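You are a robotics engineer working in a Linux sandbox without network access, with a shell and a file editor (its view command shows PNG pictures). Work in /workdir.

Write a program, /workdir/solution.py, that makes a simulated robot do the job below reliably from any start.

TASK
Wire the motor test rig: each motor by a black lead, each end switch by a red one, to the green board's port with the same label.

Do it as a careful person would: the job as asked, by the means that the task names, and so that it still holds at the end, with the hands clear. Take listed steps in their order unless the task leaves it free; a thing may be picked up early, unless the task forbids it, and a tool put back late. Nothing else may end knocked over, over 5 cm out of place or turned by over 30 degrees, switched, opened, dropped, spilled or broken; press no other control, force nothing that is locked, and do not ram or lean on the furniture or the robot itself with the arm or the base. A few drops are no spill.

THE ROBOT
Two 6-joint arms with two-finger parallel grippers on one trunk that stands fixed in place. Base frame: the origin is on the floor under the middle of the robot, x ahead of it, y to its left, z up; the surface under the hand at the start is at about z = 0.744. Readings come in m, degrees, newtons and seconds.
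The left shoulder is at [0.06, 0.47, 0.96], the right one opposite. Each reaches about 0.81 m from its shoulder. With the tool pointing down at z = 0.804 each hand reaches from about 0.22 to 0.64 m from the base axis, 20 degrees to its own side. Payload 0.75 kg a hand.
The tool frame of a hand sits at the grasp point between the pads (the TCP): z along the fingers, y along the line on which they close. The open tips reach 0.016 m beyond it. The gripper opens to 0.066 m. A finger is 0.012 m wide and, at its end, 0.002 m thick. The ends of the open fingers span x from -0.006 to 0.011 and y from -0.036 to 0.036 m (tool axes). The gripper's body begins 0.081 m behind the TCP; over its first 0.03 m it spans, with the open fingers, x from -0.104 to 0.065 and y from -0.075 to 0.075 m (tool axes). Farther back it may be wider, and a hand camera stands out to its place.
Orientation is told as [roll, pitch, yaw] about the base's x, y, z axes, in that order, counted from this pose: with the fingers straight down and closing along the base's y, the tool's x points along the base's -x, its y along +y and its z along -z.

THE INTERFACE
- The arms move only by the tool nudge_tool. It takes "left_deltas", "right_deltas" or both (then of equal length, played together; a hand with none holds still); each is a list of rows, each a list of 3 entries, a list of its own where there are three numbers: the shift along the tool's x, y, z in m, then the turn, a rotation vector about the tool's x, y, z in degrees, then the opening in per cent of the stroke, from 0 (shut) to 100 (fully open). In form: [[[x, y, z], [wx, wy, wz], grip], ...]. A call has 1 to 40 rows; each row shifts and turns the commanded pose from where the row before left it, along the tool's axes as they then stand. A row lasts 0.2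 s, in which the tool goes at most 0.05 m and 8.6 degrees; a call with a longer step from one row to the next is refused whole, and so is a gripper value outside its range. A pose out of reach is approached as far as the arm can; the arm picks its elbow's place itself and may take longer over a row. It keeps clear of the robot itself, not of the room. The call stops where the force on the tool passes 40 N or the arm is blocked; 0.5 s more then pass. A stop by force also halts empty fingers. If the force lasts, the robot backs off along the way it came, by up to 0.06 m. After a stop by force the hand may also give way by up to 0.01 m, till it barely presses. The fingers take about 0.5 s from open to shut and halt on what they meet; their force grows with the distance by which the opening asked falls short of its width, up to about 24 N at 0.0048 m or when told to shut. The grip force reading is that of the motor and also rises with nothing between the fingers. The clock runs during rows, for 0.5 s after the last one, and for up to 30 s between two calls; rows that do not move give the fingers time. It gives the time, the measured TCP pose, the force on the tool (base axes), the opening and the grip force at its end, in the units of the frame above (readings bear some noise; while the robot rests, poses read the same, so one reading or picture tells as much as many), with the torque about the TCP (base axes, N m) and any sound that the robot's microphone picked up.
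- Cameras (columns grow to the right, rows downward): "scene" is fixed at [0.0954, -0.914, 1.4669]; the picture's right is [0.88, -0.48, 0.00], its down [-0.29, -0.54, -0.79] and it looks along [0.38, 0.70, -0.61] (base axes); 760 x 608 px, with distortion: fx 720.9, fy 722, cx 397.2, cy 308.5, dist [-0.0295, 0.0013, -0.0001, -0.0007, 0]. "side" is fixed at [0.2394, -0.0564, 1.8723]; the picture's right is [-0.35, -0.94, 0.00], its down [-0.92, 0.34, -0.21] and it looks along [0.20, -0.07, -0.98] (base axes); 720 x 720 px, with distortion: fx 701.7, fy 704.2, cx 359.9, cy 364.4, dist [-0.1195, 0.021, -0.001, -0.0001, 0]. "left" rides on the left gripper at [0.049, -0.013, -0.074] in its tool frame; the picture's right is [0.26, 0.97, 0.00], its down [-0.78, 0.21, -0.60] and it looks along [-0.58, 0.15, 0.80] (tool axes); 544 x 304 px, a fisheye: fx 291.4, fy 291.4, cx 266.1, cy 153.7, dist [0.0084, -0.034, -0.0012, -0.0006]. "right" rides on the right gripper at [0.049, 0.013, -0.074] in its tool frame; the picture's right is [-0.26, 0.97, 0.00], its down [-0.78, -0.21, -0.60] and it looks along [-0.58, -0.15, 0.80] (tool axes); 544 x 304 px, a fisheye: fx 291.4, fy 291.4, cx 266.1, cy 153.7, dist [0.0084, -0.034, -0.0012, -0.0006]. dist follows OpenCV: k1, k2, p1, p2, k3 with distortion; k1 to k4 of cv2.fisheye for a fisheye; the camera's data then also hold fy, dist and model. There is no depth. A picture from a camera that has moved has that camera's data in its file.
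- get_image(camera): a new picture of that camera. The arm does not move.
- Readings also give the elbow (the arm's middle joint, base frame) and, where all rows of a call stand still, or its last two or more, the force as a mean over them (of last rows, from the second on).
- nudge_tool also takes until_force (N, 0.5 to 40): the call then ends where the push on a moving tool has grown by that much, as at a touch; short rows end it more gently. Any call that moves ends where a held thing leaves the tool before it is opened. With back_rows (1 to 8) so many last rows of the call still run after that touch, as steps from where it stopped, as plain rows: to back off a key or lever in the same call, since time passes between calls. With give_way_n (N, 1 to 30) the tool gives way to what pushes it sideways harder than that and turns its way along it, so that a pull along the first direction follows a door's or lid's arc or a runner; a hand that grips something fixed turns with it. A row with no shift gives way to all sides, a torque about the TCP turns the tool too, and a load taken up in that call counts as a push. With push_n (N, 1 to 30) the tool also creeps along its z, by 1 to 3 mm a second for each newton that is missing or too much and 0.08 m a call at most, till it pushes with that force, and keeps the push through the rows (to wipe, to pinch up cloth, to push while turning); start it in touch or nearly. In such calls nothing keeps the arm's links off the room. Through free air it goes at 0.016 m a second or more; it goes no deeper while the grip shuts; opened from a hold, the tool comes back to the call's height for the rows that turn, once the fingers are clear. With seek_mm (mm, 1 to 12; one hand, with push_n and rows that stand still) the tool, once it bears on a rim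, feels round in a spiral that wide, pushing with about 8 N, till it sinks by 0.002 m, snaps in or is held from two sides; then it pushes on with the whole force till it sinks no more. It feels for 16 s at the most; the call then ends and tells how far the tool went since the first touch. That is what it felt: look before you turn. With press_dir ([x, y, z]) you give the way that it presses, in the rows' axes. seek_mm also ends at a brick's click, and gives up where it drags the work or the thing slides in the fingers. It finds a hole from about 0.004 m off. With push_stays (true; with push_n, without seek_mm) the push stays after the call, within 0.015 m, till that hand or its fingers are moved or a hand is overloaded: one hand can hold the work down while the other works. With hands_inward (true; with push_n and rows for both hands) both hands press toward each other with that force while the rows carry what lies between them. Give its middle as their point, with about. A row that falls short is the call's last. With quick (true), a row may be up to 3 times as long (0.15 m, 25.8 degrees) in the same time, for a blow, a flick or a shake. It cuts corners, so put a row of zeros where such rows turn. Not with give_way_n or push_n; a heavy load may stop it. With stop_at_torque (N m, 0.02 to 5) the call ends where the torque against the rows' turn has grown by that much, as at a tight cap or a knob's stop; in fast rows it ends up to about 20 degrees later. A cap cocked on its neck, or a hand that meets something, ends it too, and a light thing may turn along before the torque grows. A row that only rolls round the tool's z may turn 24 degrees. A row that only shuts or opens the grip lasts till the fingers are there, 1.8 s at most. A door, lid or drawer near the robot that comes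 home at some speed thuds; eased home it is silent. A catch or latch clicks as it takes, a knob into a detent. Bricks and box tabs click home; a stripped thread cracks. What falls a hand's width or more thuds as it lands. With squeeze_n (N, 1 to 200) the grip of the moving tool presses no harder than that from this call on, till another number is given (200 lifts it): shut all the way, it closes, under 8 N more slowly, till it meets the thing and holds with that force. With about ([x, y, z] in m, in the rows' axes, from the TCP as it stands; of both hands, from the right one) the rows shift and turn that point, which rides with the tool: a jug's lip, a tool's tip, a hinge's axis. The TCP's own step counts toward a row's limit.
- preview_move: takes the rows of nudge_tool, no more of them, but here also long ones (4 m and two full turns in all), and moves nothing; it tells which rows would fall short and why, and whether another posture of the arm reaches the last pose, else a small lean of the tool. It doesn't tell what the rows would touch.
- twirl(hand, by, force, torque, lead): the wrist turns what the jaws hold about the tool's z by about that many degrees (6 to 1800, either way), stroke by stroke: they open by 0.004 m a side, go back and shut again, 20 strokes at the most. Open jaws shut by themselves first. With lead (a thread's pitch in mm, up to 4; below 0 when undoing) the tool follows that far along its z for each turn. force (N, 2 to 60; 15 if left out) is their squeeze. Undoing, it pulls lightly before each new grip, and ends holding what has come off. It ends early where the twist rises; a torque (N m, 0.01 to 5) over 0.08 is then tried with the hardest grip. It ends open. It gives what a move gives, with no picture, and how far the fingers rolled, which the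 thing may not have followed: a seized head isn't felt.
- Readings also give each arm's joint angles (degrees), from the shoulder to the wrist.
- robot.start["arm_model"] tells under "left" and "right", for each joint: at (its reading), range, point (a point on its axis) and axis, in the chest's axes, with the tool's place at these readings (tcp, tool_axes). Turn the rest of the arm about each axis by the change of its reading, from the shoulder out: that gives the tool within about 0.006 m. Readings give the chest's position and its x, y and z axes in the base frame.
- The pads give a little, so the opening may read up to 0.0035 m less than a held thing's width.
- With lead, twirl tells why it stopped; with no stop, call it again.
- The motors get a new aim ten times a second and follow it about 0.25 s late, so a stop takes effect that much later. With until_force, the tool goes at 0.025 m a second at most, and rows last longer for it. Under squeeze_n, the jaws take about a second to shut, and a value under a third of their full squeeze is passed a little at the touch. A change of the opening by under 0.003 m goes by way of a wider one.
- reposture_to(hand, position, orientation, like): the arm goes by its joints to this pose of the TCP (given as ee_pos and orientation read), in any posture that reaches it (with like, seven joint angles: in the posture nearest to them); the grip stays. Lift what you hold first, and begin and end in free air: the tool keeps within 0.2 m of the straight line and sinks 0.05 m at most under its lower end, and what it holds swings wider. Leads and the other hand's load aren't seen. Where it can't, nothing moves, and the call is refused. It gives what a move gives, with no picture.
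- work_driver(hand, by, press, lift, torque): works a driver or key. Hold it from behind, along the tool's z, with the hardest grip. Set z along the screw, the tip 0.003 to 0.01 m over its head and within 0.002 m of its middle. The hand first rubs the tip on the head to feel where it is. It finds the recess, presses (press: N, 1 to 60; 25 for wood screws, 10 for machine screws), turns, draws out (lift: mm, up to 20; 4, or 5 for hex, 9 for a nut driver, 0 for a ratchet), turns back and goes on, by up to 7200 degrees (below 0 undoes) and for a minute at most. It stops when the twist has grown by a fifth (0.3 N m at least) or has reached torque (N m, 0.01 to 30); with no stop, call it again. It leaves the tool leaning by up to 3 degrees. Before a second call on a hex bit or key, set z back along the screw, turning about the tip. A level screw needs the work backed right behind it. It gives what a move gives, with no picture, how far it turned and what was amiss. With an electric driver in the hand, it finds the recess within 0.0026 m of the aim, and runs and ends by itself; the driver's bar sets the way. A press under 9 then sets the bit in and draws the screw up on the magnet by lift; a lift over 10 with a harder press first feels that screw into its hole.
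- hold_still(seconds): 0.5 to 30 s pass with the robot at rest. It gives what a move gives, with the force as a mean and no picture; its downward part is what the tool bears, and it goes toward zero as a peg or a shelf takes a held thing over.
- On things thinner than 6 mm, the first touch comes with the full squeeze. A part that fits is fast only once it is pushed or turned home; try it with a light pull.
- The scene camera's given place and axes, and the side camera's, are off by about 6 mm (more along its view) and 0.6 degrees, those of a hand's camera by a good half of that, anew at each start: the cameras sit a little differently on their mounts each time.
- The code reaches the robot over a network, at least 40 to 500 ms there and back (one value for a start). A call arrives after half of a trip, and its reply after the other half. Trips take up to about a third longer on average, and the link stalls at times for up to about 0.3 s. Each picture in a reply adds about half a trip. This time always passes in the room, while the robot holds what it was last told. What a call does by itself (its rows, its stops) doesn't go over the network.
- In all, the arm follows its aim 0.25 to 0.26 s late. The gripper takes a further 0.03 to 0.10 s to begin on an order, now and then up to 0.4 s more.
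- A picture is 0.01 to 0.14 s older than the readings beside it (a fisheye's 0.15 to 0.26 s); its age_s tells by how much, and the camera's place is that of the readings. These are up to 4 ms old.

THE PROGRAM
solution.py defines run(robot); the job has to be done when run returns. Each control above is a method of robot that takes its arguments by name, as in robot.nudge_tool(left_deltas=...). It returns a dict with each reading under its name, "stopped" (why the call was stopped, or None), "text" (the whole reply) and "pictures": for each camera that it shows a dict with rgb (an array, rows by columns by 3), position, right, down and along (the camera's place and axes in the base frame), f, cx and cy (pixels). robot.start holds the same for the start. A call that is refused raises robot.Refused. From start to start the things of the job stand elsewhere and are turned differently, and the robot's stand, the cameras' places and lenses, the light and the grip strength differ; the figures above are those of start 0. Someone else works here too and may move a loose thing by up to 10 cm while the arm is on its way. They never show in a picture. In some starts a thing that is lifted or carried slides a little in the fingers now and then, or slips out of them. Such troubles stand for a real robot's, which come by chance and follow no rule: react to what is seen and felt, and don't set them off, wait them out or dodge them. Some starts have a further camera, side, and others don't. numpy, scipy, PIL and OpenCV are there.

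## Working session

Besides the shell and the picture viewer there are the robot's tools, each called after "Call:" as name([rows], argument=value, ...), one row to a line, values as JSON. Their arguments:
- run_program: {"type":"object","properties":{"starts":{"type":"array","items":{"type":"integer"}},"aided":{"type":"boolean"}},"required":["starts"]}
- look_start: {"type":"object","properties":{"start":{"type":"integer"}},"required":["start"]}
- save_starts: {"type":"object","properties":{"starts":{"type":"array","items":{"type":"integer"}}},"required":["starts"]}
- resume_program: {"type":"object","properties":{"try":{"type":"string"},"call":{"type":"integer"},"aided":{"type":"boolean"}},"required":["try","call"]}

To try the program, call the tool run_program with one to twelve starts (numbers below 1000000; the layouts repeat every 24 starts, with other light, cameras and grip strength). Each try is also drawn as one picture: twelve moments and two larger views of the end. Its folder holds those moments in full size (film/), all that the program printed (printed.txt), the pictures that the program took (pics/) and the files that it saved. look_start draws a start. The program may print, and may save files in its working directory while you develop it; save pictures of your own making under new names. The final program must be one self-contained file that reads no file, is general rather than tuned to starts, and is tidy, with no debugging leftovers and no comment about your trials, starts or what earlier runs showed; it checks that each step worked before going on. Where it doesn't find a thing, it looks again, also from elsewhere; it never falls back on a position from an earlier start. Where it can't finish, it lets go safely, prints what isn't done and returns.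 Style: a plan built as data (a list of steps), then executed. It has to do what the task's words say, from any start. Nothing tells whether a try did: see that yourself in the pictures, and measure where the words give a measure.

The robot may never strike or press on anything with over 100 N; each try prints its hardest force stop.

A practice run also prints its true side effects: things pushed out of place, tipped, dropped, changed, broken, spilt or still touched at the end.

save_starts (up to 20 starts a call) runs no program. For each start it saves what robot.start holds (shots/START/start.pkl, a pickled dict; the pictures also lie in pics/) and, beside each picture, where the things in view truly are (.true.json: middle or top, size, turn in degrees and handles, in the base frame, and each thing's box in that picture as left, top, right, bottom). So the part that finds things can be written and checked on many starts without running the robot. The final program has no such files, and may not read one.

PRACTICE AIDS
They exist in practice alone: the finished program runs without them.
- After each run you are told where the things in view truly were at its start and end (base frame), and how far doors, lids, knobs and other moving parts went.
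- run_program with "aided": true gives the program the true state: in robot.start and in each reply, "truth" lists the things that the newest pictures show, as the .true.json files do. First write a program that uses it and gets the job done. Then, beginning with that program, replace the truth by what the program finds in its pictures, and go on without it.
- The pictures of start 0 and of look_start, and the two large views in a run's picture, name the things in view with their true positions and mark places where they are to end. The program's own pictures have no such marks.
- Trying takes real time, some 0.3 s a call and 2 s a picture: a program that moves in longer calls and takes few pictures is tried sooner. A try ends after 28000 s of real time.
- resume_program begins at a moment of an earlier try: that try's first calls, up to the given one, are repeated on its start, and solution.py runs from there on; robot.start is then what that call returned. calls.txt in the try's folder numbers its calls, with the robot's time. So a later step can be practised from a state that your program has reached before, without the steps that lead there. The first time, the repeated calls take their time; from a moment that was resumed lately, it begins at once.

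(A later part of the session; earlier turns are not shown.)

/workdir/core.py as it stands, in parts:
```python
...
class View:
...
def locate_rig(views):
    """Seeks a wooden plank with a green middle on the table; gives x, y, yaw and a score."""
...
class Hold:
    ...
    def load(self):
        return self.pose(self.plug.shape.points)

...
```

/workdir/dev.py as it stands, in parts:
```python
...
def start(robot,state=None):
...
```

```bash
cd /workdir; cat parts/p5_leads.py; grep -n "\.rays(" core.py; python3 - <<'EOF'
import pickle,glob,core,numpy as np
from core import *
out=[]
for k in range(24):
    s=pickle.load(open(f'shots/{k}/start.pkl','rb'))['pictures']
    a=locate_rig([View(p) for p in s.values()]); b=locate_rig([View(p) for n,p in s.items() if n!='side'])
    out.append(f"{k}:{a[3]:.2f}/{b[3]:.2f}/{np.hypot(a[0]-b[0],a[1]-b[1])*1000:.0f}")
print(*out)
EOF
```

```text
def find_wall(views, rig):
    """How far beyond the rig's middle the table ends at the wall."""
    grid = plane_grid(0.12, 0.5, -0.45, 0.45, 0, 0.002)[:, ::5]
    steps = []
    for view in views:
        u = view.project(rig(grid))
        colour = np.where(view.shows(u)[..., None], np.log(view.sample(u) + 10), np.nan)
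        hue = colour - colour.mean(-1, keepdims=True)
        steps.append(hue[6:] - hue[:-6])
    steps = np.concatenate(steps, 1)
    seen = np.isfinite(steps[..., 0])
    size = np.array([np.linalg.norm(np.median(s[ok], 0)) if ok.sum() > 20 else 0 for s, ok in zip(steps, seen)])
    size = np.convolve(size, np.ones(5) / 5, "same")
    return float(grid[size.argmax() + 3, 0, 0])


def cover_rig(view, rig, filled):
    """Marks where the picture shows the rig's parts and the plugs that are in their ports."""
    cover = np.zeros(view.blocked.shape, np.uint8)
    for x, y, z, a, b in list(SOLIDS[2:]) + [(*PORTS[i, :2], PORTS[i, 2] + BODY, 0.013, 0.019) for i in filled]:
        corners = [(x + i * a / 2, y + j * b / 2, h) for i in (-1, 1) for j in (-1, 1) for h in (PLANK_Z, z)]
        cv2.fillConvexPoly(cover, cv2.convexHull(np.round(view.project(rig(corners))).astype(np.int32)), 1)
    return cv2.dilate(cover, np.ones((3, 3))).astype(np.float32)


class Plug:
    """A loose plug, with its lead's line and the plug or the port at the other end where these are known."""
    def __init__(self, pose, shape, score=0.0):
        self.pose, self.shape, self.score, self.wide = pose, shape, score, shape.wide
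        self.mate, self.tether, self.lead = None, None, np.zeros((0, 3))

    @property
    def middle(self):
        return self.pose([0, 0, -BODY / 2])

    @property
    def root(self):
        return self.pose([0, 0, -BODY])

    @property
    def ends(self):
        return [self, self.mate] if self.mate else [self]

    @property
    def sure_lead(self):
        """The lead's line, or its first half where it couldn't be followed to its other end."""
        return self.lead if self.mate else self.lead[:len(self.lead) // 2 + 1]

    @property
    def line(self):
        """Points along the lead and its plugs."""
        tips = [end.pose([0, 0, NOSE]) for end in self.ends]
        return finely(np.vstack([tips[0], self.root, self.lead] + tips[1:]), 0.004)

    def meets(self, lead):
        _, y, z = self.pose.inv(finely(lead)).T
        return np.any((np.abs(y) < self.shape.width / 2 - 0.002) & (z > -BODY) & (z < 0.003))


def finely(line, step=0.001):
    """Points at even steps along a line."""
    run = np.r_[0, np.cumsum(np.linalg.norm(np.diff(line, axis=0), axis=1))]
    return np.column_stack([np.interp(np.arange(0, run[-1], step), run, axis) for axis in line.T])


def gaps_between(line, other):
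    """How far each point of a line is from another line, seen from above."""
    return np.linalg.norm(line[:, None, :2] - other[:, :2], axis=2).min(1)


def crossings(lead, other):
    """Where two leads meet, seen from above."""
    line, points = finely(lead), []
    gaps = gaps_between(line, finely(other))
    for _ in range(3):
        if gaps.min() < 0.002:
            points.append(np.r_[line[gaps.argmin(), :2], TABLE_Z + 0.005])
            gaps[np.linalg.norm((line - points[-1])[:, :2], axis=1) < 0.06] = 1
    return points


def break_in(view, lead, point):
    """How much a lead's look changes near a point: little where it lies on top, much where it is crossed."""
    line = finely(lead, 0.0005) * [1, 1, 0] + point[2] * UP
    at = np.linalg.norm(line - point, axis=1).argmin()
    part = np.arange(max(at - 56, 3), min(at + 57, len(line) - 3))
    s = (part - at) / 56
    smooth = np.polynomial.polynomial.polyval(s, np.polynomial.polynomial.polyfit(s, line[part], 2)).T
    sideways, offsets = cross(unit(np.gradient(smooth, axis=0)), UP), np.arange(-40, 41) * 0.00025
    u = view.project(smooth[:, None] + offsets[:, None] * sideways[:, None])
    strip, shown = np.log(view.sample(u) + 10), view.shows(u[:, 40])
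    if shown.mean() < 0.7:
        return np.nan
    band = np.clip((np.abs(np.arange(-11, 12)) - 7.0) / 1.5, -0.6, 1)
    likeness = cv2.filter2D(strip[..., 1], -1, (band - band.mean())[None])
    bends = np.array(list(itertools.product(range(-12, 13), range(-12, 13, 2), range(-8, 9, 2))))
    courses = np.round(40 + bends @ [s ** 0, s, s * s]).astype(int)
    rows = np.arange(len(s))
    course = courses[(likeness[rows, courses].mean(1) - 0.002 * np.abs(bends).sum(1)).argmax()]
    colour = cv2.blur(cv2.blur(strip, (5, 1))[rows, course], (1, 3))[shown]
    change = (colour - np.median(colour[np.abs(s[shown]) > 0.4], 0))[np.abs(s[shown]) < 0.5]
    return float(np.max(np.abs(change[:, 0] - change[:, 1]) + np.maximum(-change.mean(1), 0), initial=0))


class Survey:
    """The loose plugs and their leads, as some pictures of the table show them."""
    STEP, LENGTH = 0.008, {True: 0.336, False: 0.306}

    def __init__(self, views, rig, wall, filled):
        self.views, self.rig, self.wall, self.plugs, self.close_views = views, rig, wall, [], []
        for view in views:
            view.cover = cover_rig(view, rig, filled)
            red, green = view.img[..., 0], view.img[..., 1]
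            around = cv2.morphologyEx(green, cv2.MORPH_CLOSE, cv2.getStructuringElement(cv2.MORPH_ELLIPSE, (11, 11)))
            dark, ruddy = (around - green) / (around + 20), np.clip(((red - green) / (red + green + 10) - 0.1) / 0.08, 0, 1)
            view.leads = {True: dark * (1 - ruddy), False: dark * ruddy}
        points, white = self.whiteness()
        tried = np.zeros((0, 3))
        for _ in range(2):
            soft = cv2.GaussianBlur(white, (0, 0), 2.0)
            peaks = (soft > 0.13) & (soft == cv2.dilate(soft, np.ones((7, 7))))
            spots = points[peaks][np.argsort(-soft[peaks] * np.where(rig.inv(points[peaks])[:, 0] < 0.02, 0.5, 1))]
            spots = [spot for spot in spots if np.linalg.norm(tried - spot, axis=1).min(initial=1) > 0.003][:24]
            tried = np.vstack([tried] + spots)
            for plug in sorted(filter(None, map(self.plug_at, spots)), key=lambda plug: -plug.score):
                if plug.score > 0.64 and all(np.linalg.norm(plug.middle - other.middle) > 0.0115 for other in self.plugs):
                    self.plugs.append(plug)
                    _, y, z = np.moveaxis(plug.pose.inv(points), -1, 0)
                    white[(np.abs(y) < plug.shape.width / 2 + 0.003) & (z > -BODY - 0.003) & (z < NOSE + 0.003)] = 0

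    def whiteness(self):
        """A map of the table that shows where something solid is lighter than its ground."""
        grid = plane_grid(-0.14, self.wall - 0.005, -0.7, 0.7, 0.008, 0.002)
        grid[..., 2] += np.minimum(floor_height(grid), PLANK_Z)
        points, white = self.rig(grid), np.zeros(grid.shape[:2], np.float32)
        for view in self.views:
            u = view.project(points)
            shown = view.shows(u) & (np.linalg.norm(points - view.pose.p, axis=-1) < 0.6)
            if shown.any():
                light = view.sample(u).min(-1)
                ground = cv2.medianBlur(np.where(shown, light, np.median(light[shown])).astype(np.uint8), 35)
                ratio = np.clip(light / (ground + 1.0) - 1, 0, 0.6) * shown * (view.sample(u, view.cover) < 0.5)
                white = np.maximum(white, cv2.morphologyEx(ratio.astype(np.float32), cv2.MORPH_OPEN, cv2.getStructuringElement(cv2.MORPH_ELLIPSE, (5, 5))))
        return points, white

    def lead_sign(self, points, wide):
        """From -1 where the pictures show no lead of that colour at the points to 1 where they do."""
        total, count = np.zeros(len(points)), np.zeros(len(points))
        for view in self.views:
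            if view.shows(view.project(points[::max(len(points) // 60, 1)])).any():
                u, away = view.project(points), points - view.pose.p
                weight = view.shows(u) * (view.sample(u, view.cover) < 0.5) / np.einsum("ij,ij->i", away, away) ** 2
                total += weight * np.clip(view.sample(u, view.leads[wide]) / 0.2 - 1, -1, 1)
                count += weight
        return total / (count + 1)

    def best_views(self, point):
        star = np.array([(1, 0, 0), (-1, 0, 0), (0, 1, 0), (0, -1, 0), (0, 0, 0)])
        shares = [view.shows(view.project(point + 0.014 * star)).mean() - np.linalg.norm(point - view.pose.p) for view in self.views]
        return [self.views[i] for i in np.argsort(shares)[::-1][:2] if shares[i] > max(shares) - 0.15]

    def plug_at(self, spot):
        """The plug that explains a white spot best, or None."""
        views = self.best_views(spot)
        light = views[0].sample(views[0].project(spot + plane_grid(-0.002, 0.0021, -0.002, 0.0021, 0, 0.001))).min(-1)
        if np.percentile(light, 10) < 0.65 * light.max():
            return None
        spot = np.r_[spot[:2], TABLE_Z + min(floor_height(self.rig.inv(spot)), BOARD_Z)]
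        headings, guesses = np.radians(np.arange(0, 360, 10)), []
        tails = spot + 0.005 * UP - np.arange(0.015, 0.034, 0.002)[:, None] * np.array([lying(h)[:, 2] for h in headings])[:, None]
        shifts = plane_grid(-0.006, 0.0061, -0.006, 0.0061, 0, 0.0015).reshape(-1, 3)
        for wide in (True, False):
            signs = self.lead_sign(tails.reshape(-1, 3), wide).reshape(len(headings), -1).mean(1)
            leads = [i for i in np.argsort(-signs) if signs[i] > -0.6 and signs[i] >= max(signs[i - 1], signs[(i + 1) % 36])]
            for i, off, on_edge in itertools.product(leads[:4], (-0.3, 0, 0.3), {False, wide}):
                shape, R = SHAPES[wide, on_edge], lying(headings[i] + off)
                pose = Pose(R, spot + R @ [shape.thick / 2, 0, 0.008])
                scores = np.mean([edge_scores(view, shape, pose, shifts) for view in views], 0)
                guesses.append((scores.max(), shape, pose.shifted(shifts[scores.argmax()])))
        plugs = []
        for _, shape, pose in sorted(guesses, key=lambda guess: -guess[0])[:4]:
            fit = Fit(views, shape, pose, spread([0.001, 0.002, 0.002], [10, 3, 3], pose.R), (3, 2, 2), pose([0, 0, -0.008]))
            stubs = [fit.pose([(-0.1 * s, bend * s, -BODY - s) for s in np.arange(0.004, 0.021, 0.002)]) for bend in np.arange(-0.3, 0.31, 0.1)]
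            stub = self.lead_sign(np.vstack(stubs), shape.wide).reshape(len(stubs), -1).mean(1).max()
            top = np.median(views[0].sample(views[0].project(fit.pose(shape.top))), 0)
            plugs.append(Plug(fit.pose, shape, fit.score + 0.08 * stub - 0.03 * shape.on_edge - 2 * max(0.78 - top.min() / top.max(), 0)))
        return max(plugs, key=lambda plug: plug.score, default=None)

    def trace(self, plug, port=None):
        """Follows a plug's lead over its length, towards a port if one is given; gives ways and their scores."""
        length = self.LENGTH[plug.wide] - (self.STEP if port is None else 0.045)
        count = int(round(length / self.STEP))
        step, to_rig = length / count, self.rig.inv
        ways, heads, scores = to_rig(plug.root)[None, None], -(to_rig.R @ plug.pose.R[:, 2])[None], np.zeros(1)
        bends = np.array([(a, b) for a in (-0.36, -0.2, -0.08, 0, 0.08, 0.2, 0.36) for b in (-0.25, 0, 0.25)])
        for left in step * np.arange(count)[::-1]:
            sides = unit(cross(heads, UP) + 1e-6)
            turned = unit(heads[:, None] + bends[:, :1] * sides[:, None] + bends[:, 1:] * cross(sides, heads)[:, None]).reshape(-1, 3)
            parent = np.repeat(np.arange(len(heads)), len(bends))
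            last = ways[parent, -1]
            points = last + step * turned
            floor = np.minimum(floor_height(points), np.minimum(last[:, 2] + 0.002, BOARD_Z)) + LEAD_RADIUS
            points[:, 2] = np.maximum(points[:, 2], floor)
            turned = unit(points - last)
            aloft = np.minimum((points[:, 2] - floor) / 0.015, 1) * (0.5 if port is None or left > 0.22 else 0.05)
            gained = scores[parent] - aloft - 5 * np.sum((turned - heads[parent]) ** 2, 1)
            short = np.zeros(len(points))
            if port is not None:
                short = np.maximum(np.linalg.norm(points - PORTS[port] - (BODY + 0.035) * UP, axis=1) - 0.9 * left - 0.015, 0) / 0.003
            order = np.argsort(short - gained)
            _, first = np.unique(np.round(points[order] / [0.0015, 0.0015, 0.003]) @ [1, 1e3, 1e6], return_index=True)
            keep = order[first]
            probes = self.rig(np.vstack([points[keep], (points[keep] + last[keep]) / 2]))
            gained[keep] += self.lead_sign(probes, plug.wide).reshape(2, -1).mean(0)
            keep = keep[np.argsort((short - gained)[keep])[:200]]
            ways, heads, scores = np.concatenate([ways[parent[keep]], points[keep, None]], 1), turned[keep], gained[keep]
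        return self.rig(ways), heads @ self.rig.R.T, scores - short[keep]

    def pair(self, wide, tethers, bystanders):
        """Pairs the plugs of one kind by their leads, with each other and with the ports that hold a lead's one end.

        Each such port comes with the way along the rig that its lead should take. A plug that lies
        where one of another lead lay before is believed to hang on a port only if its lead shows well."""
        plugs = [plug for plug in self.plugs if plug.wide == wide]
        links, alone, ways = np.full((len(plugs),) * 2, -99.0), np.zeros(len(plugs)), {}
        for i, plug in enumerate(plugs):
            lines, heads, scores = self.trace(plug)
            alone[i], plug.lead = max(scores.max() / 2 - 6, 0), lines[scores.argmax()]
            for j, other in enumerate(plugs):
                miss = other.pose.inv(lines[:, -1]) + [0, 0, BODY + self.STEP]
                closed = scores - np.linalg.norm(miss / [0.004, 0.002, 0.003], axis=1) - 10 * (1 - heads @ other.pose.R[:, 2])
                links[i, j], ways[i, j] = closed.max(), lines[closed.argmax()]
        both = 0.75 * np.maximum(links, links.T) + 0.25 * np.minimum(links, links.T)

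        @functools.cache
        def match(rest):
            if not rest:
                return 0.0, []
            i, options = rest[0], []
            for j in rest:
                score, pairs = match(tuple(k for k in rest if k not in (i, j)))
                options.append((score + alone[i], pairs) if i == j else (score + both[i, j], pairs + [(i, j)]))
            return max(options)

        hung = {(port, None): (-7, None) for port in tethers}
        for port, (i, plug) in itertools.product(tethers, enumerate(plugs)):
            if np.linalg.norm(plug.root - self.rig(PORTS[port])) < self.LENGTH[wide] + 0.02:
                lines, _, scores = self.trace(plug, port)
                doubt = 12 * any(np.linalg.norm(plug.middle - spot) < 0.008 for spot in bystanders)
                doubt += 2 * (tethers[port] * (self.rig.inv(plug.middle)[1] - PORTS[port, 1]) < 0)
                hung[port, i] = max(scores.max() / 2, alone[i]) + 0.05 * scores.max() - doubt, lines[scores.argmax()]
        choices = itertools.product(*([i for other, i in hung if other == port] for port in tethers))
        choices = [choice for choice in choices if all(i is None or choice.count(i) == 1 for i in choice)]
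        rest = lambda choice: match(tuple(i for i in range(len(plugs)) if i not in choice))
        choice = max(choices, key=lambda choice: rest(choice)[0] + sum(hung[key][0] for key in zip(tethers, choice)))
        for port, i in zip(tethers, choice):
            if i is not None:
                plugs[i].tether, plugs[i].lead = port, hung[port, i][1]
        for pair in rest(choice)[1]:
            for i, j in (pair, pair[::-1]):
                plugs[i].mate, plugs[i].lead = plugs[j], ways[i, j] if links[i, j] >= links[j, i] else ways[j, i][::-1]

    def hanging_on(self, port):
        return next((plug for plug in self.plugs if plug.tether == port), None)

    def leads(self):
        """One plug of each lead that is loose at both ends."""
        return [plug for i, plug in enumerate(self.plugs) if plug.mate not in self.plugs[:i] and plug.tether is None]

    def covered(self, plug):
        """Whether a lead shows on the plug's top."""
        view, half = self.best_views(plug.middle)[0], plug.shape.width / 2 - 0.002
        top = plane_grid(-half, half, -BODY + 0.003, -0.002, plug.shape.thick / 2, 0.001)[..., [2, 0, 1]]
        light = view.sample(view.project(plug.pose(top))).min(-1)
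        return np.mean(light < 0.62 * np.percentile(light, 80)) > 0.08
112:        d = self.rays(uv)
0:0.36/0.35/0 1:0.26/0.24/16 2:0.34/0.25/16 3:0.29/0.29/6 4:0.27/0.20/16 5:0.36/0.34/4 6:0.19/0.18/22 7:0.28/0.29/6 8:0.27/0.18/8 9:0.32/0.28/9 10:0.32/0.21/14 11:0.28/0.26/0 12:0.31/0.24/6 13:0.30/0.19/13 14:0.23/0.17/20 15:0.24/0.25/20 16:0.31/0.22/4 17:0.32/0.25/6 18:0.29/0.23/6 19:0.29/0.29/9 20:0.25/0.26/0 21:0.27/0.27/6 22:0.36/0.35/0 23:0.35/0.33/12
```

```bash
cd /workdir && wc -l parts/*.py && cat parts/p1_base.py parts/p2_models.py
```

```text
   203 parts/p1_base.py
   186 parts/p2_models.py
   265 parts/p3_arm.py
    68 parts/p4_find.py
   275 parts/p5_leads.py
   170 parts/p6_room.py
   838 parts/p7_job.py
  2005 total
import collections
import contextlib
import functools
import itertools
import math

import cv2
import numpy as np
from scipy.spatial import cKDTree
from scipy.spatial.transform import Rotation

UP = np.array([0.0, 0.0, 1.0])
TABLE_Z = 0.74

def unit(v):
    v = np.asarray(v, float)
    return v / (np.sqrt((v * v).sum(-1, keepdims=True)) + 1e-12)

def cross(a, b):
    a, b = np.asarray(a, float), np.asarray(b, float)
    return a[..., [1, 2, 0]] * b[..., [2, 0, 1]] - a[..., [2, 0, 1]] * b[..., [1, 2, 0]]

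def turn(vector):
    return Rotation.from_rotvec(vector).as_matrix()

def about(axis, degrees):
    c, s = math.cos(math.radians(degrees)), math.sin(math.radians(degrees))
    R, i, j = np.eye(3), (axis + 1) % 3, (axis + 2) % 3
    R[i, i], R[i, j], R[j, i], R[j, j] = c, -s, s, c
    return R

def rotvec(R):
    return Rotation.from_matrix(R).as_rotvec()

def wrapped(degrees):
    return (degrees + 180) % 360 - 180

def bearing(v):
    return math.degrees(math.atan2(v[1], v[0]))

def angle(a, b):
    return float(np.degrees(np.arccos(np.clip(unit(a) @ unit(b), -1, 1))))

def cheapest(options):
    return min(options, key=lambda option: option[0])

class Pose:
    """A rigid frame: rotation R and origin p."""
    def __init__(self, R=np.eye(3), p=(0, 0, 0)):
        self.R, self.p = np.array(R, float), np.array(p, float)
    def __matmul__(self, other):
        return Pose(self.R @ other.R, self(other.p))
    def __call__(self, points):
        return np.asarray(points) @ self.R.T + self.p
    @property
    def inv(self):
        return Pose(self.R.T, -self.p @ self.R)
    def shifted(self, shift):
        return Pose(self.R, self.p + shift)
    def turned(self, R, centre):
        return Pose(R @ self.R, R @ (self.p - centre) + centre)

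DOWN = np.diag([-1.0, 1.0, -1.0])
def tool(yaw=0.0, lean=0.0):
    """Tool axes; lean > 0 lowers the hand camera's side."""
    return about(2, yaw) @ about(1, -lean) @ DOWN

# ---------------------------------------------------------------- pictures
class View:
    def __init__(self, picture):
        self.rgb = picture["rgb"]
        self.img = cv2.GaussianBlur(self.rgb.astype(np.float32), (0, 0), 0.7)
        u, _, v = np.linalg.svd(np.column_stack([picture["right"], picture["down"], picture["along"]]))
        self.pose = Pose(u @ v, picture["position"])
        self.f = np.array([picture["f"], picture.get("fy", picture["f"])])
        self.c = np.array([picture["cx"], picture["cy"]])
        self.k = np.r_[picture.get("dist", []), np.zeros(5)]
        self.fisheye = picture.get("model") == "fisheye"
        self.size = np.array(self.rgb.shape[1::-1])
        self.rim = np.pad(np.zeros(self.size[::-1] - 6, np.float32), 3, constant_values=1)
        if self.fisheye:
            rows, columns = np.indices(self.rim.shape)
            self.rim[np.hypot(columns - self.c[0], rows - self.c[1]) > 1.02 * self.f[0]] = 1
        self.blocked = self.rim

    def project(self, points):
        q, k = (np.asarray(points) - self.pose.p) @ self.pose.R, self.k
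        r = np.hypot(q[..., 0], q[..., 1]) + 1e-12
        t = np.arctan2(r, q[..., 2])
        if self.fisheye:
            s = np.minimum(t, 1.15) ** 2
            xy = q[..., :2] * (t * (1 + s * (k[0] + s * (k[1] + s * (k[2] + s * k[3])))) / r)[..., None]
        else:
            xy = q[..., :2] * (np.tan(np.minimum(t, 1.0)) / r)[..., None]
            a, b = xy[..., 0], xy[..., 1]
            s = a * a + b * b
            xy = xy * (1 + s * (k[0] + s * (k[1] + s * k[4])))[..., None] + np.stack(
                [2 * k[2] * a * b + k[3] * (s + 2 * a * a), k[2] * (s + 2 * b * b) + 2 * k[3] * a * b], -1)
        return xy * self.f + self.c

    def rays(self, uv):
        xy, k = (np.asarray(uv, float) - self.c) / self.f, self.k
        seen = np.linalg.norm(xy, axis=-1) + 1e-12
        t = seen
        for _ in range(10):
            s = t * t
            t = seen / (1 + s * (k[0] + s * (k[1] + (s * (k[2] + s * k[3]) if self.fisheye else 0))))
        t = t if self.fisheye else np.arctan(t)
        return np.concatenate([xy * (np.sin(t) / seen)[..., None], np.cos(t)[..., None]], -1) @ self.pose.R.T

    def on_plane(self, uv, z):
        d = self.rays(uv)
        return self.pose.p + d * ((z - self.pose.p[2]) / np.minimum(d[..., 2], -1e-3))[..., None]

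    def sample(self, uv, image=None):
        image = self.img if image is None else image
        m = np.asarray(uv, np.float32)
        out = cv2.remap(image, m.reshape(m.shape[0], -1, 2), None, cv2.INTER_LINEAR, borderMode=cv2.BORDER_REPLICATE)
        return out.reshape(m.shape[:-1] + image.shape[2:])

    def shows(self, uv):
        return self.sample(uv, self.blocked) < 0.01


def across(view, points, tangents, outward):
    """The pixels of edge points and their outward normals in the picture."""
    u = view.project(points)
    t = view.project(points + 1e-4 * tangents) - u
    n = unit(np.stack([-t[:, 1], t[:, 0]], 1))
    return u, n * np.where(np.sum(n * (view.project(points + 1e-4 * outward) - u), 1) < 0, -1, 1)[:, None]


def find_edges(view, points, tangents, outward, colours, reach):
    """Seeks each model edge across its direction; gives pixel, normal, offset, shown and found."""
    u, n = across(view, points, tangents, outward)
    s = np.arange(-reach - 1.5, reach + 1.51, 0.5)
    profile = view.sample(u[:, None] + s[None, :, None] * n[:, None])
    step, s = profile[:, :-2] - profile[:, 2:], s[1:-1]
    g = np.where(colours.any(1)[:, None], np.einsum("nsc,nc->ns", step, colours), np.linalg.norm(step, axis=2))
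    peak = (g[:, 1:-1] >= g[:, :-2]) & (g[:, 1:-1] > g[:, 2:]) & (g[:, 1:-1] > 4)
    score = np.where(peak, np.maximum(g[:, 1:-1], 0) ** 0.4 * np.exp(-0.5 * (s[1:-1] / reach) ** 2), 0)
    i, j = np.arange(len(u)), score.argmax(1) + 1
    a, b, c = g[i, j - 1], g[i, j], g[i, j + 1]
    offset = s[j] + 0.25 * (a - c) / np.minimum(a - 2 * b + c, -1e-6)
    shown = view.shows(u)
    found = shown & peak.any(1)
    return u, n, np.where(found, offset, 0), shown, found


def spread(metres, degrees, axes=np.eye(3)):
    """The covariance of a pose: shifts along and turns about the given axes."""
    both = np.kron(np.eye(2), axes)
    return both @ np.diag(np.r_[np.ones(3) * metres, np.ones(3) * np.radians(degrees)] ** 2) @ both.T


class Fit:
    """A model's pose fitted to the edges in some pictures, with a prior about the first guess."""
    def __init__(self, views, model, pose, covariance, reaches, centre=None, moved=np.zeros(6)):
        centre, prior = pose.p if centre is None else centre, np.linalg.inv(covariance)
        pose, centre = pose.turned(turn(moved[3:]), centre).shifted(moved[:3]), centre + moved[:3]
        for reach in reaches:
            u, J, offset, shown, found = map(np.concatenate, zip(*[self.measure(view, model, pose, centre, reach) for view in views]))
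            step = np.zeros(6)
            for scale in reach * np.array([1, 0.7, 0.5, 0.4, 0.4]):
                w = found / (1 + ((offset - J @ step) / scale) ** 2) ** 2 / max(reach / 2, 1) ** 2
                H = J.T @ (J * w[:, None]) + prior
                step = np.linalg.solve(H, J.T @ (w * offset) - prior @ moved)
            pose = pose.turned(turn(step[3:]), centre).shifted(step[:3])
            centre, moved = centre + step[:3], moved + step
        self.model, self.pose, self.moved, self.u, self.shown = model, pose, moved, u, shown
        self.good = found & (np.abs(offset - J @ step) < 0.8)
        self.count = int(self.good.sum())
        self.share = self.count / max(shown.sum(), 1)
        self.covariance = np.linalg.inv(H)
        self.strain = float(moved @ prior @ moved)
        self.score = float(np.mean([edge_scores(view, model, pose, np.zeros((1, 3))) for view in views]))

    @staticmethod
    def measure(view, model, pose, centre, reach):
        E = model(pose.inv(view.pose.p))
        P = pose(E[:, :3])
        u, n, offset, shown, found = find_edges(view, P, E[:, 3:6] @ pose.R.T, E[:, 6:9] @ pose.R.T, E[:, 9:12], reach)
        G = np.stack([np.sum((view.project(P + 1e-5 * e) - u) * n, 1) / 1e-5 for e in np.eye(3)], 1)
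        return u, np.hstack([G, cross(P - centre, G)]), offset, shown, found


def edge_scores(view, model, pose, shifts):
    """How well the model's edges show in the picture, for each shift of its pose (0 to 1)."""
    E = model(pose.inv(view.pose.p))
    P = pose(E[:, :3])
    _, n = across(view, P, E[:, 3:6] @ pose.R.T, E[:, 6:9] @ pose.R.T)
    u = view.project(P + shifts[:, None])
    step = view.sample(u - 1.2 * n) - view.sample(u + 1.2 * n)
    g = np.where(E[:, 9:12].any(1), np.einsum("snc,nc->sn", step, E[:, 9:12]), np.linalg.norm(step, axis=2))
    return np.where(view.shows(u), np.maximum(g, 0) / (np.abs(g) + 18), 0.3).mean(1)


def edge(a, b, outward, colour, count, inset=0.05):
    a, b = np.asarray(a, float), np.asarray(b, float)
    E, s = np.empty((count, 12)), inset + (1 - 2 * inset) * (np.arange(count) + 0.5) / count
    E[:, :3], E[:, 3:6], E[:, 6:9], E[:, 9:] = a + s[:, None] * (b - a), unit(b - a), outward, colour
    return E

# ---------------------------------------------------------------- the rig
COLOURS = dict(wood=(190, 150, 90), board=(35, 90, 45), white=(215, 210, 195), red=(180, 50, 40), green=(60, 145, 65),
               blue=(55, 90, 155), yellow=(200, 150, 40), table=(115, 125, 130), dark=(40, 40, 40), grey=(120, 120, 115))
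PLANK_Z, BOARD_Z = 0.009, 0.0168
BOARD_PORTS = [(-0.030, y, 0.0276) for y in (0.06, 0.02, -0.02, -0.06)] + [(0.0411, y, 0.0276) for y in (0.05, -0.05)]
PART_PORTS = [(-0.0191, y, 0.0618) for y in (0.285, 0.215, -0.215, -0.285)] + [(-0.025, y, 0.0258) for y in (0.142, -0.142)]
PORTS = np.array(BOARD_PORTS + PART_PORTS)
WIDE = np.array([1, 1, 1, 1, 0, 0] * 2, bool)
# From a port's mouth to the top edge against which a held plug is set upright: the port's own, or the heat sink's behind it.
BACKS = np.array([(0.0305, 0, -0.0022)] * 4 + [(0.0095, 0, 0)] * 8)
LABELS = np.array([(-0.053, y, BOARD_Z, 0.018, 0.030) for _, y, _ in BOARD_PORTS[:4]]
                  + [(0.0192, y, BOARD_Z, 0.018, 0.056) for _, y, _ in BOARD_PORTS[4:]]
                  + [(-0.057, y, PLANK_Z, 0.018, 0.04 if abs(y) > 0.2 else 0.06) for _, y, _ in PART_PORTS])
LABEL_COLOURS = "red green blue yellow red green red blue green yellow green red".split()
# Boxes standing on the table: middle x, middle y, top z, size x, size y.
SOLIDS = np.array([(0, 0, PLANK_Z, 0.159, 0.659), (0, 0, BOARD_Z, 0.135, 0.19)]
                  + [(*p, 0.019, 0.022 if wide else 0.019) for p, wide in zip(PORTS, WIDE)]
                  + [(-0.007, y, 0.025, 0.015, 0.015) for _, y, _ in BOARD_PORTS[:4]]
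                  + [box for _, y, _ in PART_PORTS[:4] for box in ((-0.009, y, 0.051, 0.044, 0.043), (0.014, y, 0.056, 0.004, 0.05), (0.027, y, 0.038, 0.024, 0.015))]
                  + [(0.009, y, 0.019, 0.02, 0.022) for _, y, _ in PART_PORTS[4:]])

def outline(x, y, z, a, b, inside, outside, counts):
    colour = unit(np.subtract(COLOURS[inside], COLOURS[outside]))
    corners = [np.array([x + i * a / 2, y + j * b / 2, z]) for i, j in ((1, 1), (-1, 1), (-1, -1), (1, -1))]
    return np.vstack([edge(corners[i], corners[(i + 1) % 4], out, colour, counts[i % 2])
                      for i, out in enumerate(((0, 1, 0), (-1, 0, 0), (0, -1, 0), (1, 0, 0)))])

def rig_edges():
    parts = [outline(0, 0, PLANK_Z, 0.1588, 0.6586, "wood", "table", (16, 70)), outline(0, 0, BOARD_Z, 0.135, 0.1898, "board", "wood", (16, 24))]
    for i, (port, wide) in enumerate(zip(PORTS, WIDE)):
        parts.append(outline(*port, 0.019, 0.022 if wide else 0.019, "white", "grey", (5, 6)))
        parts.append(outline(*port, 0.0065, 0.0137 if wide else 0.0096, "dark", "white", (2, 4)))
        parts.append(outline(*LABELS[i], LABEL_COLOURS[i], "board" if i < 6 else "wood", (4, 8)))
    parts += [outline(-0.013, y, 0.011, 0.055, 0.038, "red", "wood", (10, 5)) for _, y, _ in PART_PORTS[4:]]
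    return np.vstack(parts)

RIG_EDGES = rig_edges()

def unhidden(points, eye, solids=SOLIDS):
    half = np.column_stack([solids[:, 3:] / 2 - 5e-4, solids[:, 2] - 5e-4])
    middle = np.column_stack([solids[:, :2], np.zeros(len(solids))])
    d = (eye - points)[:, None] + 1e-12
    a, b = (middle - half - points[:, None]) / d, (middle + half - points[:, None]) / d
    return ~(np.maximum(a, b).min(-1) > np.maximum(np.minimum(a, b).max(-1), 0)).any(1)

def rig_heights():
    heights = np.zeros((200, 700))
    for x, y, z, a, b in SOLIDS[np.argsort(SOLIDS[:, 2])] * 1000:
        heights[round(x - a / 2) + 100:round(x + a / 2) + 100, round(y - b / 2) + 350:round(y + b / 2) + 350] = z / 1000
    return heights

HEIGHTS = rig_heights()

def floor_height(points):
    """The height of the rig, or 0 for the table, under points in the rig's frame."""
    return HEIGHTS[np.clip(points[..., 0] * 1000 + 100, 0, 199).astype(int), np.clip(points[..., 1] * 1000 + 350, 0, 699).astype(int)]

def rig_model(eye):
    return RIG_EDGES[unhidden(RIG_EDGES[:, :3], eye)]

# ---------------------------------------------------------------- plugs
THICK, BODY, NOSE = 0.011, 0.0197, 0.0073
LEAD_RADIUS, ROUND = 0.0018, 0.001
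WARM, DARKER = unit([1.0, 0.6, 0.25]), -unit([0.2, 1.0, 1.0])

class PlugShape:
    """A plug as it lies, flat or on its edge: origin at the shoulder, x up, y across, z along the nose.

    Wide plugs belong to the black leads. Called with an eye's place, it gives the edges seen from there."""
    def __init__(self, wide, on_edge):
        self.wide, self.on_edge = wide, on_edge
        sizes = np.array([(THICK, 0.017), (0.005, 0.012)] if wide else [(THICK, 0.013), (0.005, 0.0082)])
        (self.thick, self.width), self.nose_size = sizes[:, ::-1] if on_edge else sizes
        signs = np.array([(a, b, c) for a in (-1, 1) for b in (-1, 1) for c in (-1, 1)])
        self.half, self.middle = np.array([self.thick, self.width, BODY]) / 2, np.array([0, 0, -BODY / 2])
        self.body = signs * (self.half - ROUND) + self.middle
        self.nose = np.vstack([np.column_stack([signs[::2, :2] * (self.nose_size / 2 - inset), np.full(4, z)])
                               for inset, z in ((0, 0), (0, NOSE - 0.0015), (0.001, NOSE))])
        self.points = np.vstack([self.body, self.nose])
        self.top = np.array([(self.thick / 2, y, z) for y in np.linspace(-0.4, 0.4, 4) * self.width for z in np.linspace(-0.018, -0.002, 5)])

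    def shaded(self, eye):
        """The edges that show of a held plug, which may be lighter or darker than what lies behind it."""
        E = self(eye).copy()
        faint = ~E[:, 9:].any(1) & (E[:, 2] > -ROUND)
        E[E[:, 9] > 0, 9:] = 0
        return E[~faint]

    def __call__(self, eye):
        distance = np.linalg.norm(eye)
        step = 0.08 if distance > 0.2 else 0.025
        return self.edges(*unit(np.round(eye / distance / step)) * math.exp(round(math.log(distance) / (4 * step)) * 4 * step))

    @functools.cache
    def edges(self, *eye):
        eye = np.array(eye)
        ahead = unit(-eye)
        side = unit(cross(ahead, [0.3, 0.5, 0.8]))
        basis = np.column_stack([side, cross(ahead, side)]) * np.linalg.norm(eye)
        flat = lambda P: (P - eye) @ basis / ((P - eye) @ ahead)[..., None]
        body, nose = [V[cv2.convexHull((1000 * flat(V)).astype(np.float32), returnPoints=False)[:, 0]] for V in (self.body, self.nose)]

        def beyond(part, E):
            rim = flat(part)
            normal = unit((np.roll(rim, -1, 0) - rim)[:, ::-1] * [1, -1])
            normal *= np.sign(np.sum(normal * (rim - rim.mean(0)), 1))[:, None]
            return E[np.sum((flat(E[:, :3])[:, None] - rim) * normal, 2).max(1) > 0.0004 + ROUND]

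        out = []
        for own, other in ((body, nose), (nose, body)):
            lengths = np.linalg.norm(flat(own) - flat(np.roll(own, -1, 0)), axis=1)
            for a, b, length in zip(own, np.roll(own, -1, 0), lengths):
                if length > 0.0013:
                    outward = unit(cross(b - a, a - eye))
                    outward *= np.sign(outward @ (a - own.mean(0)))
                    colour, rim = WARM * (max(a[2], b[2]) > -BODY / 2), outward * ROUND * (own is body)
                    E = edge(a + rim, b + rim, outward, colour, int(length / 0.0012), 0.0)
                    out.append(beyond(other, E) if own is nose or eye[2] > 0 else E)
        facing = np.sign(eye - self.middle) * (np.abs(eye - self.middle) - self.half > 0.14 * np.linalg.norm(eye))
        for i, j, k in ((0, 1, 2), (0, 2, 1), (1, 2, 0)):
            if facing[i] and facing[j]:
                along = np.eye(3)[k] * self.half[k]
                corner = self.middle + (self.half - 0.3 * ROUND) * facing * (1 - np.eye(3)[k])
                out.append(edge(corner - along, corner + along, np.eye(3)[i], np.zeros(3), int(self.half[k] / 0.0007), 0.08))
        root, near = np.array([0, 0, -BODY]), unit(eye * [1, 1, 0])
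        for s in (1, -1):
            side = s * cross(near, UP)
            E = edge(root + side * LEAD_RADIUS, root + side * LEAD_RADIUS - 0.005 * UP, side, DARKER, 5)
            out.append(E if eye[2] < -BODY else beyond(body, E))
        if eye[2] < -BODY:
            out.append(edge(*(root + LEAD_RADIUS * (0.95 * near + s * 0.5 * side) for s in (1, -1)), near, DARKER, 8))
        return np.vstack(out)

SHAPES = {(wide, on_edge): PlugShape(wide, on_edge) for wide in (True, False) for on_edge in (False, True)}


def lying(heading):
    """Axes of a plug that lies flat with its nose along the heading (radians)."""
    nose = np.array([np.cos(heading), np.sin(heading), 0])
    return np.column_stack([UP, cross(nose, UP), nose])


def seek_plug(view, model, guesses, shifts, covariance, reaches, doubt=lambda guess, shifts: 0):
    """The best fit of a plug, begun from the first and from the most promising of these poses, each at its best shift."""
    found, fits, middle = [], [], [0, 0, -BODY / 2]
    for guess in guesses:
        scores = edge_scores(view, model, guess, shifts) - doubt(guess, shifts)
        found.append((-scores.max(), guess, guess.shifted(shifts[scores.argmax()])))
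    for _, guess, pose in found[:1] + sorted(found[1:], key=lambda entry: entry[0])[:3]:
        fit = Fit([view], model, pose, covariance, reaches, pose(middle))
        fits.append((doubt(guess, fit.pose(middle) - guess(middle)) - fit.score, fit))
    return cheapest(fits)[1]


def plug_in_hand(view, shape, guesses, likely):
    """Seeks the held plug round some guesses in the tool's frame, favouring those near the likely one.

    A plug that is swung very far either way shows few edges, so it has to match better to be believed."""
    view.blocked = view.rim
    steps = np.arange(-0.009, 0.0091, 0.0006)
    shifts = np.array([(x, 0, z) for x in steps for z in steps if math.hypot(x, z) < 0.009]) @ view.tool.R.T
    nose = view.tool.R @ likely.R[:, 2]
    usual = view.tool.R @ unit([1, 0, 1])

    def doubt(guess, shifts):
        far = np.clip((angle(guess.R[:, 2], usual) - 50) / 12, 0, 1)
        return 0.04 * np.sum((shifts / 0.006) ** 2, -1) + 0.001 * min(angle(guess.R[:, 2], nose), 20) + 0.1 * far

    covariance = spread([0.001, 0.0004, 0.001], [1.5, 4, 1.5], view.tool.R)
    return seek_plug(view, shape.shaded, [view.tool @ guess for guess in [likely] + guesses], shifts, covariance, (3, 2, 2), doubt)


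def plug_at_rest(view, shape, guess, within):
    """Seeks a lying plug round a guess: as it was thought to lie, else rolled over or tilted."""
    shifts, middle = plane_grid(-within, within, -within, within, 0, 0.0009).reshape(-1, 3), guess([0, 0, -0.01])
    other, fits = SHAPES[shape.wide, not shape.on_edge], []
    for model, doubt in ((shape, 0), (other, 0.03)):
        guesses = [guess.turned(about(2, a), middle).shifted((model.thick - shape.thick) / 2 * UP) for a in np.array([0, -1, -0.5, 0.5, 1]) * within * 1300]
        fits.append((seek_plug(view, model, guesses, shifts, spread([0.0015, 0.002, 0.002], [6, 5, 5], guess.R), (6, 4, 3, 2, 2)), doubt))
        if fits[0][0].score > 0.8:
            break
    if max(fit.score for fit, _ in fits) < 0.65:
        guesses = [guess.turned(guess.R @ about(1, a) @ about(2, b) @ guess.R.T, middle).shifted(0.00015 * max(abs(a), abs(b)) * UP)
                   for a in (0, -35, -18, 18, 35) for b in (0, -25, 25)]
        fits += [(seek_plug(view, model, guesses, shifts, spread(0.003, 10), (8, 6, 4, 3, 2, 2)), 0.04) for model in (shape, other)]
    return max(fits, key=lambda entry: entry[0].score - entry[1])[0]
```

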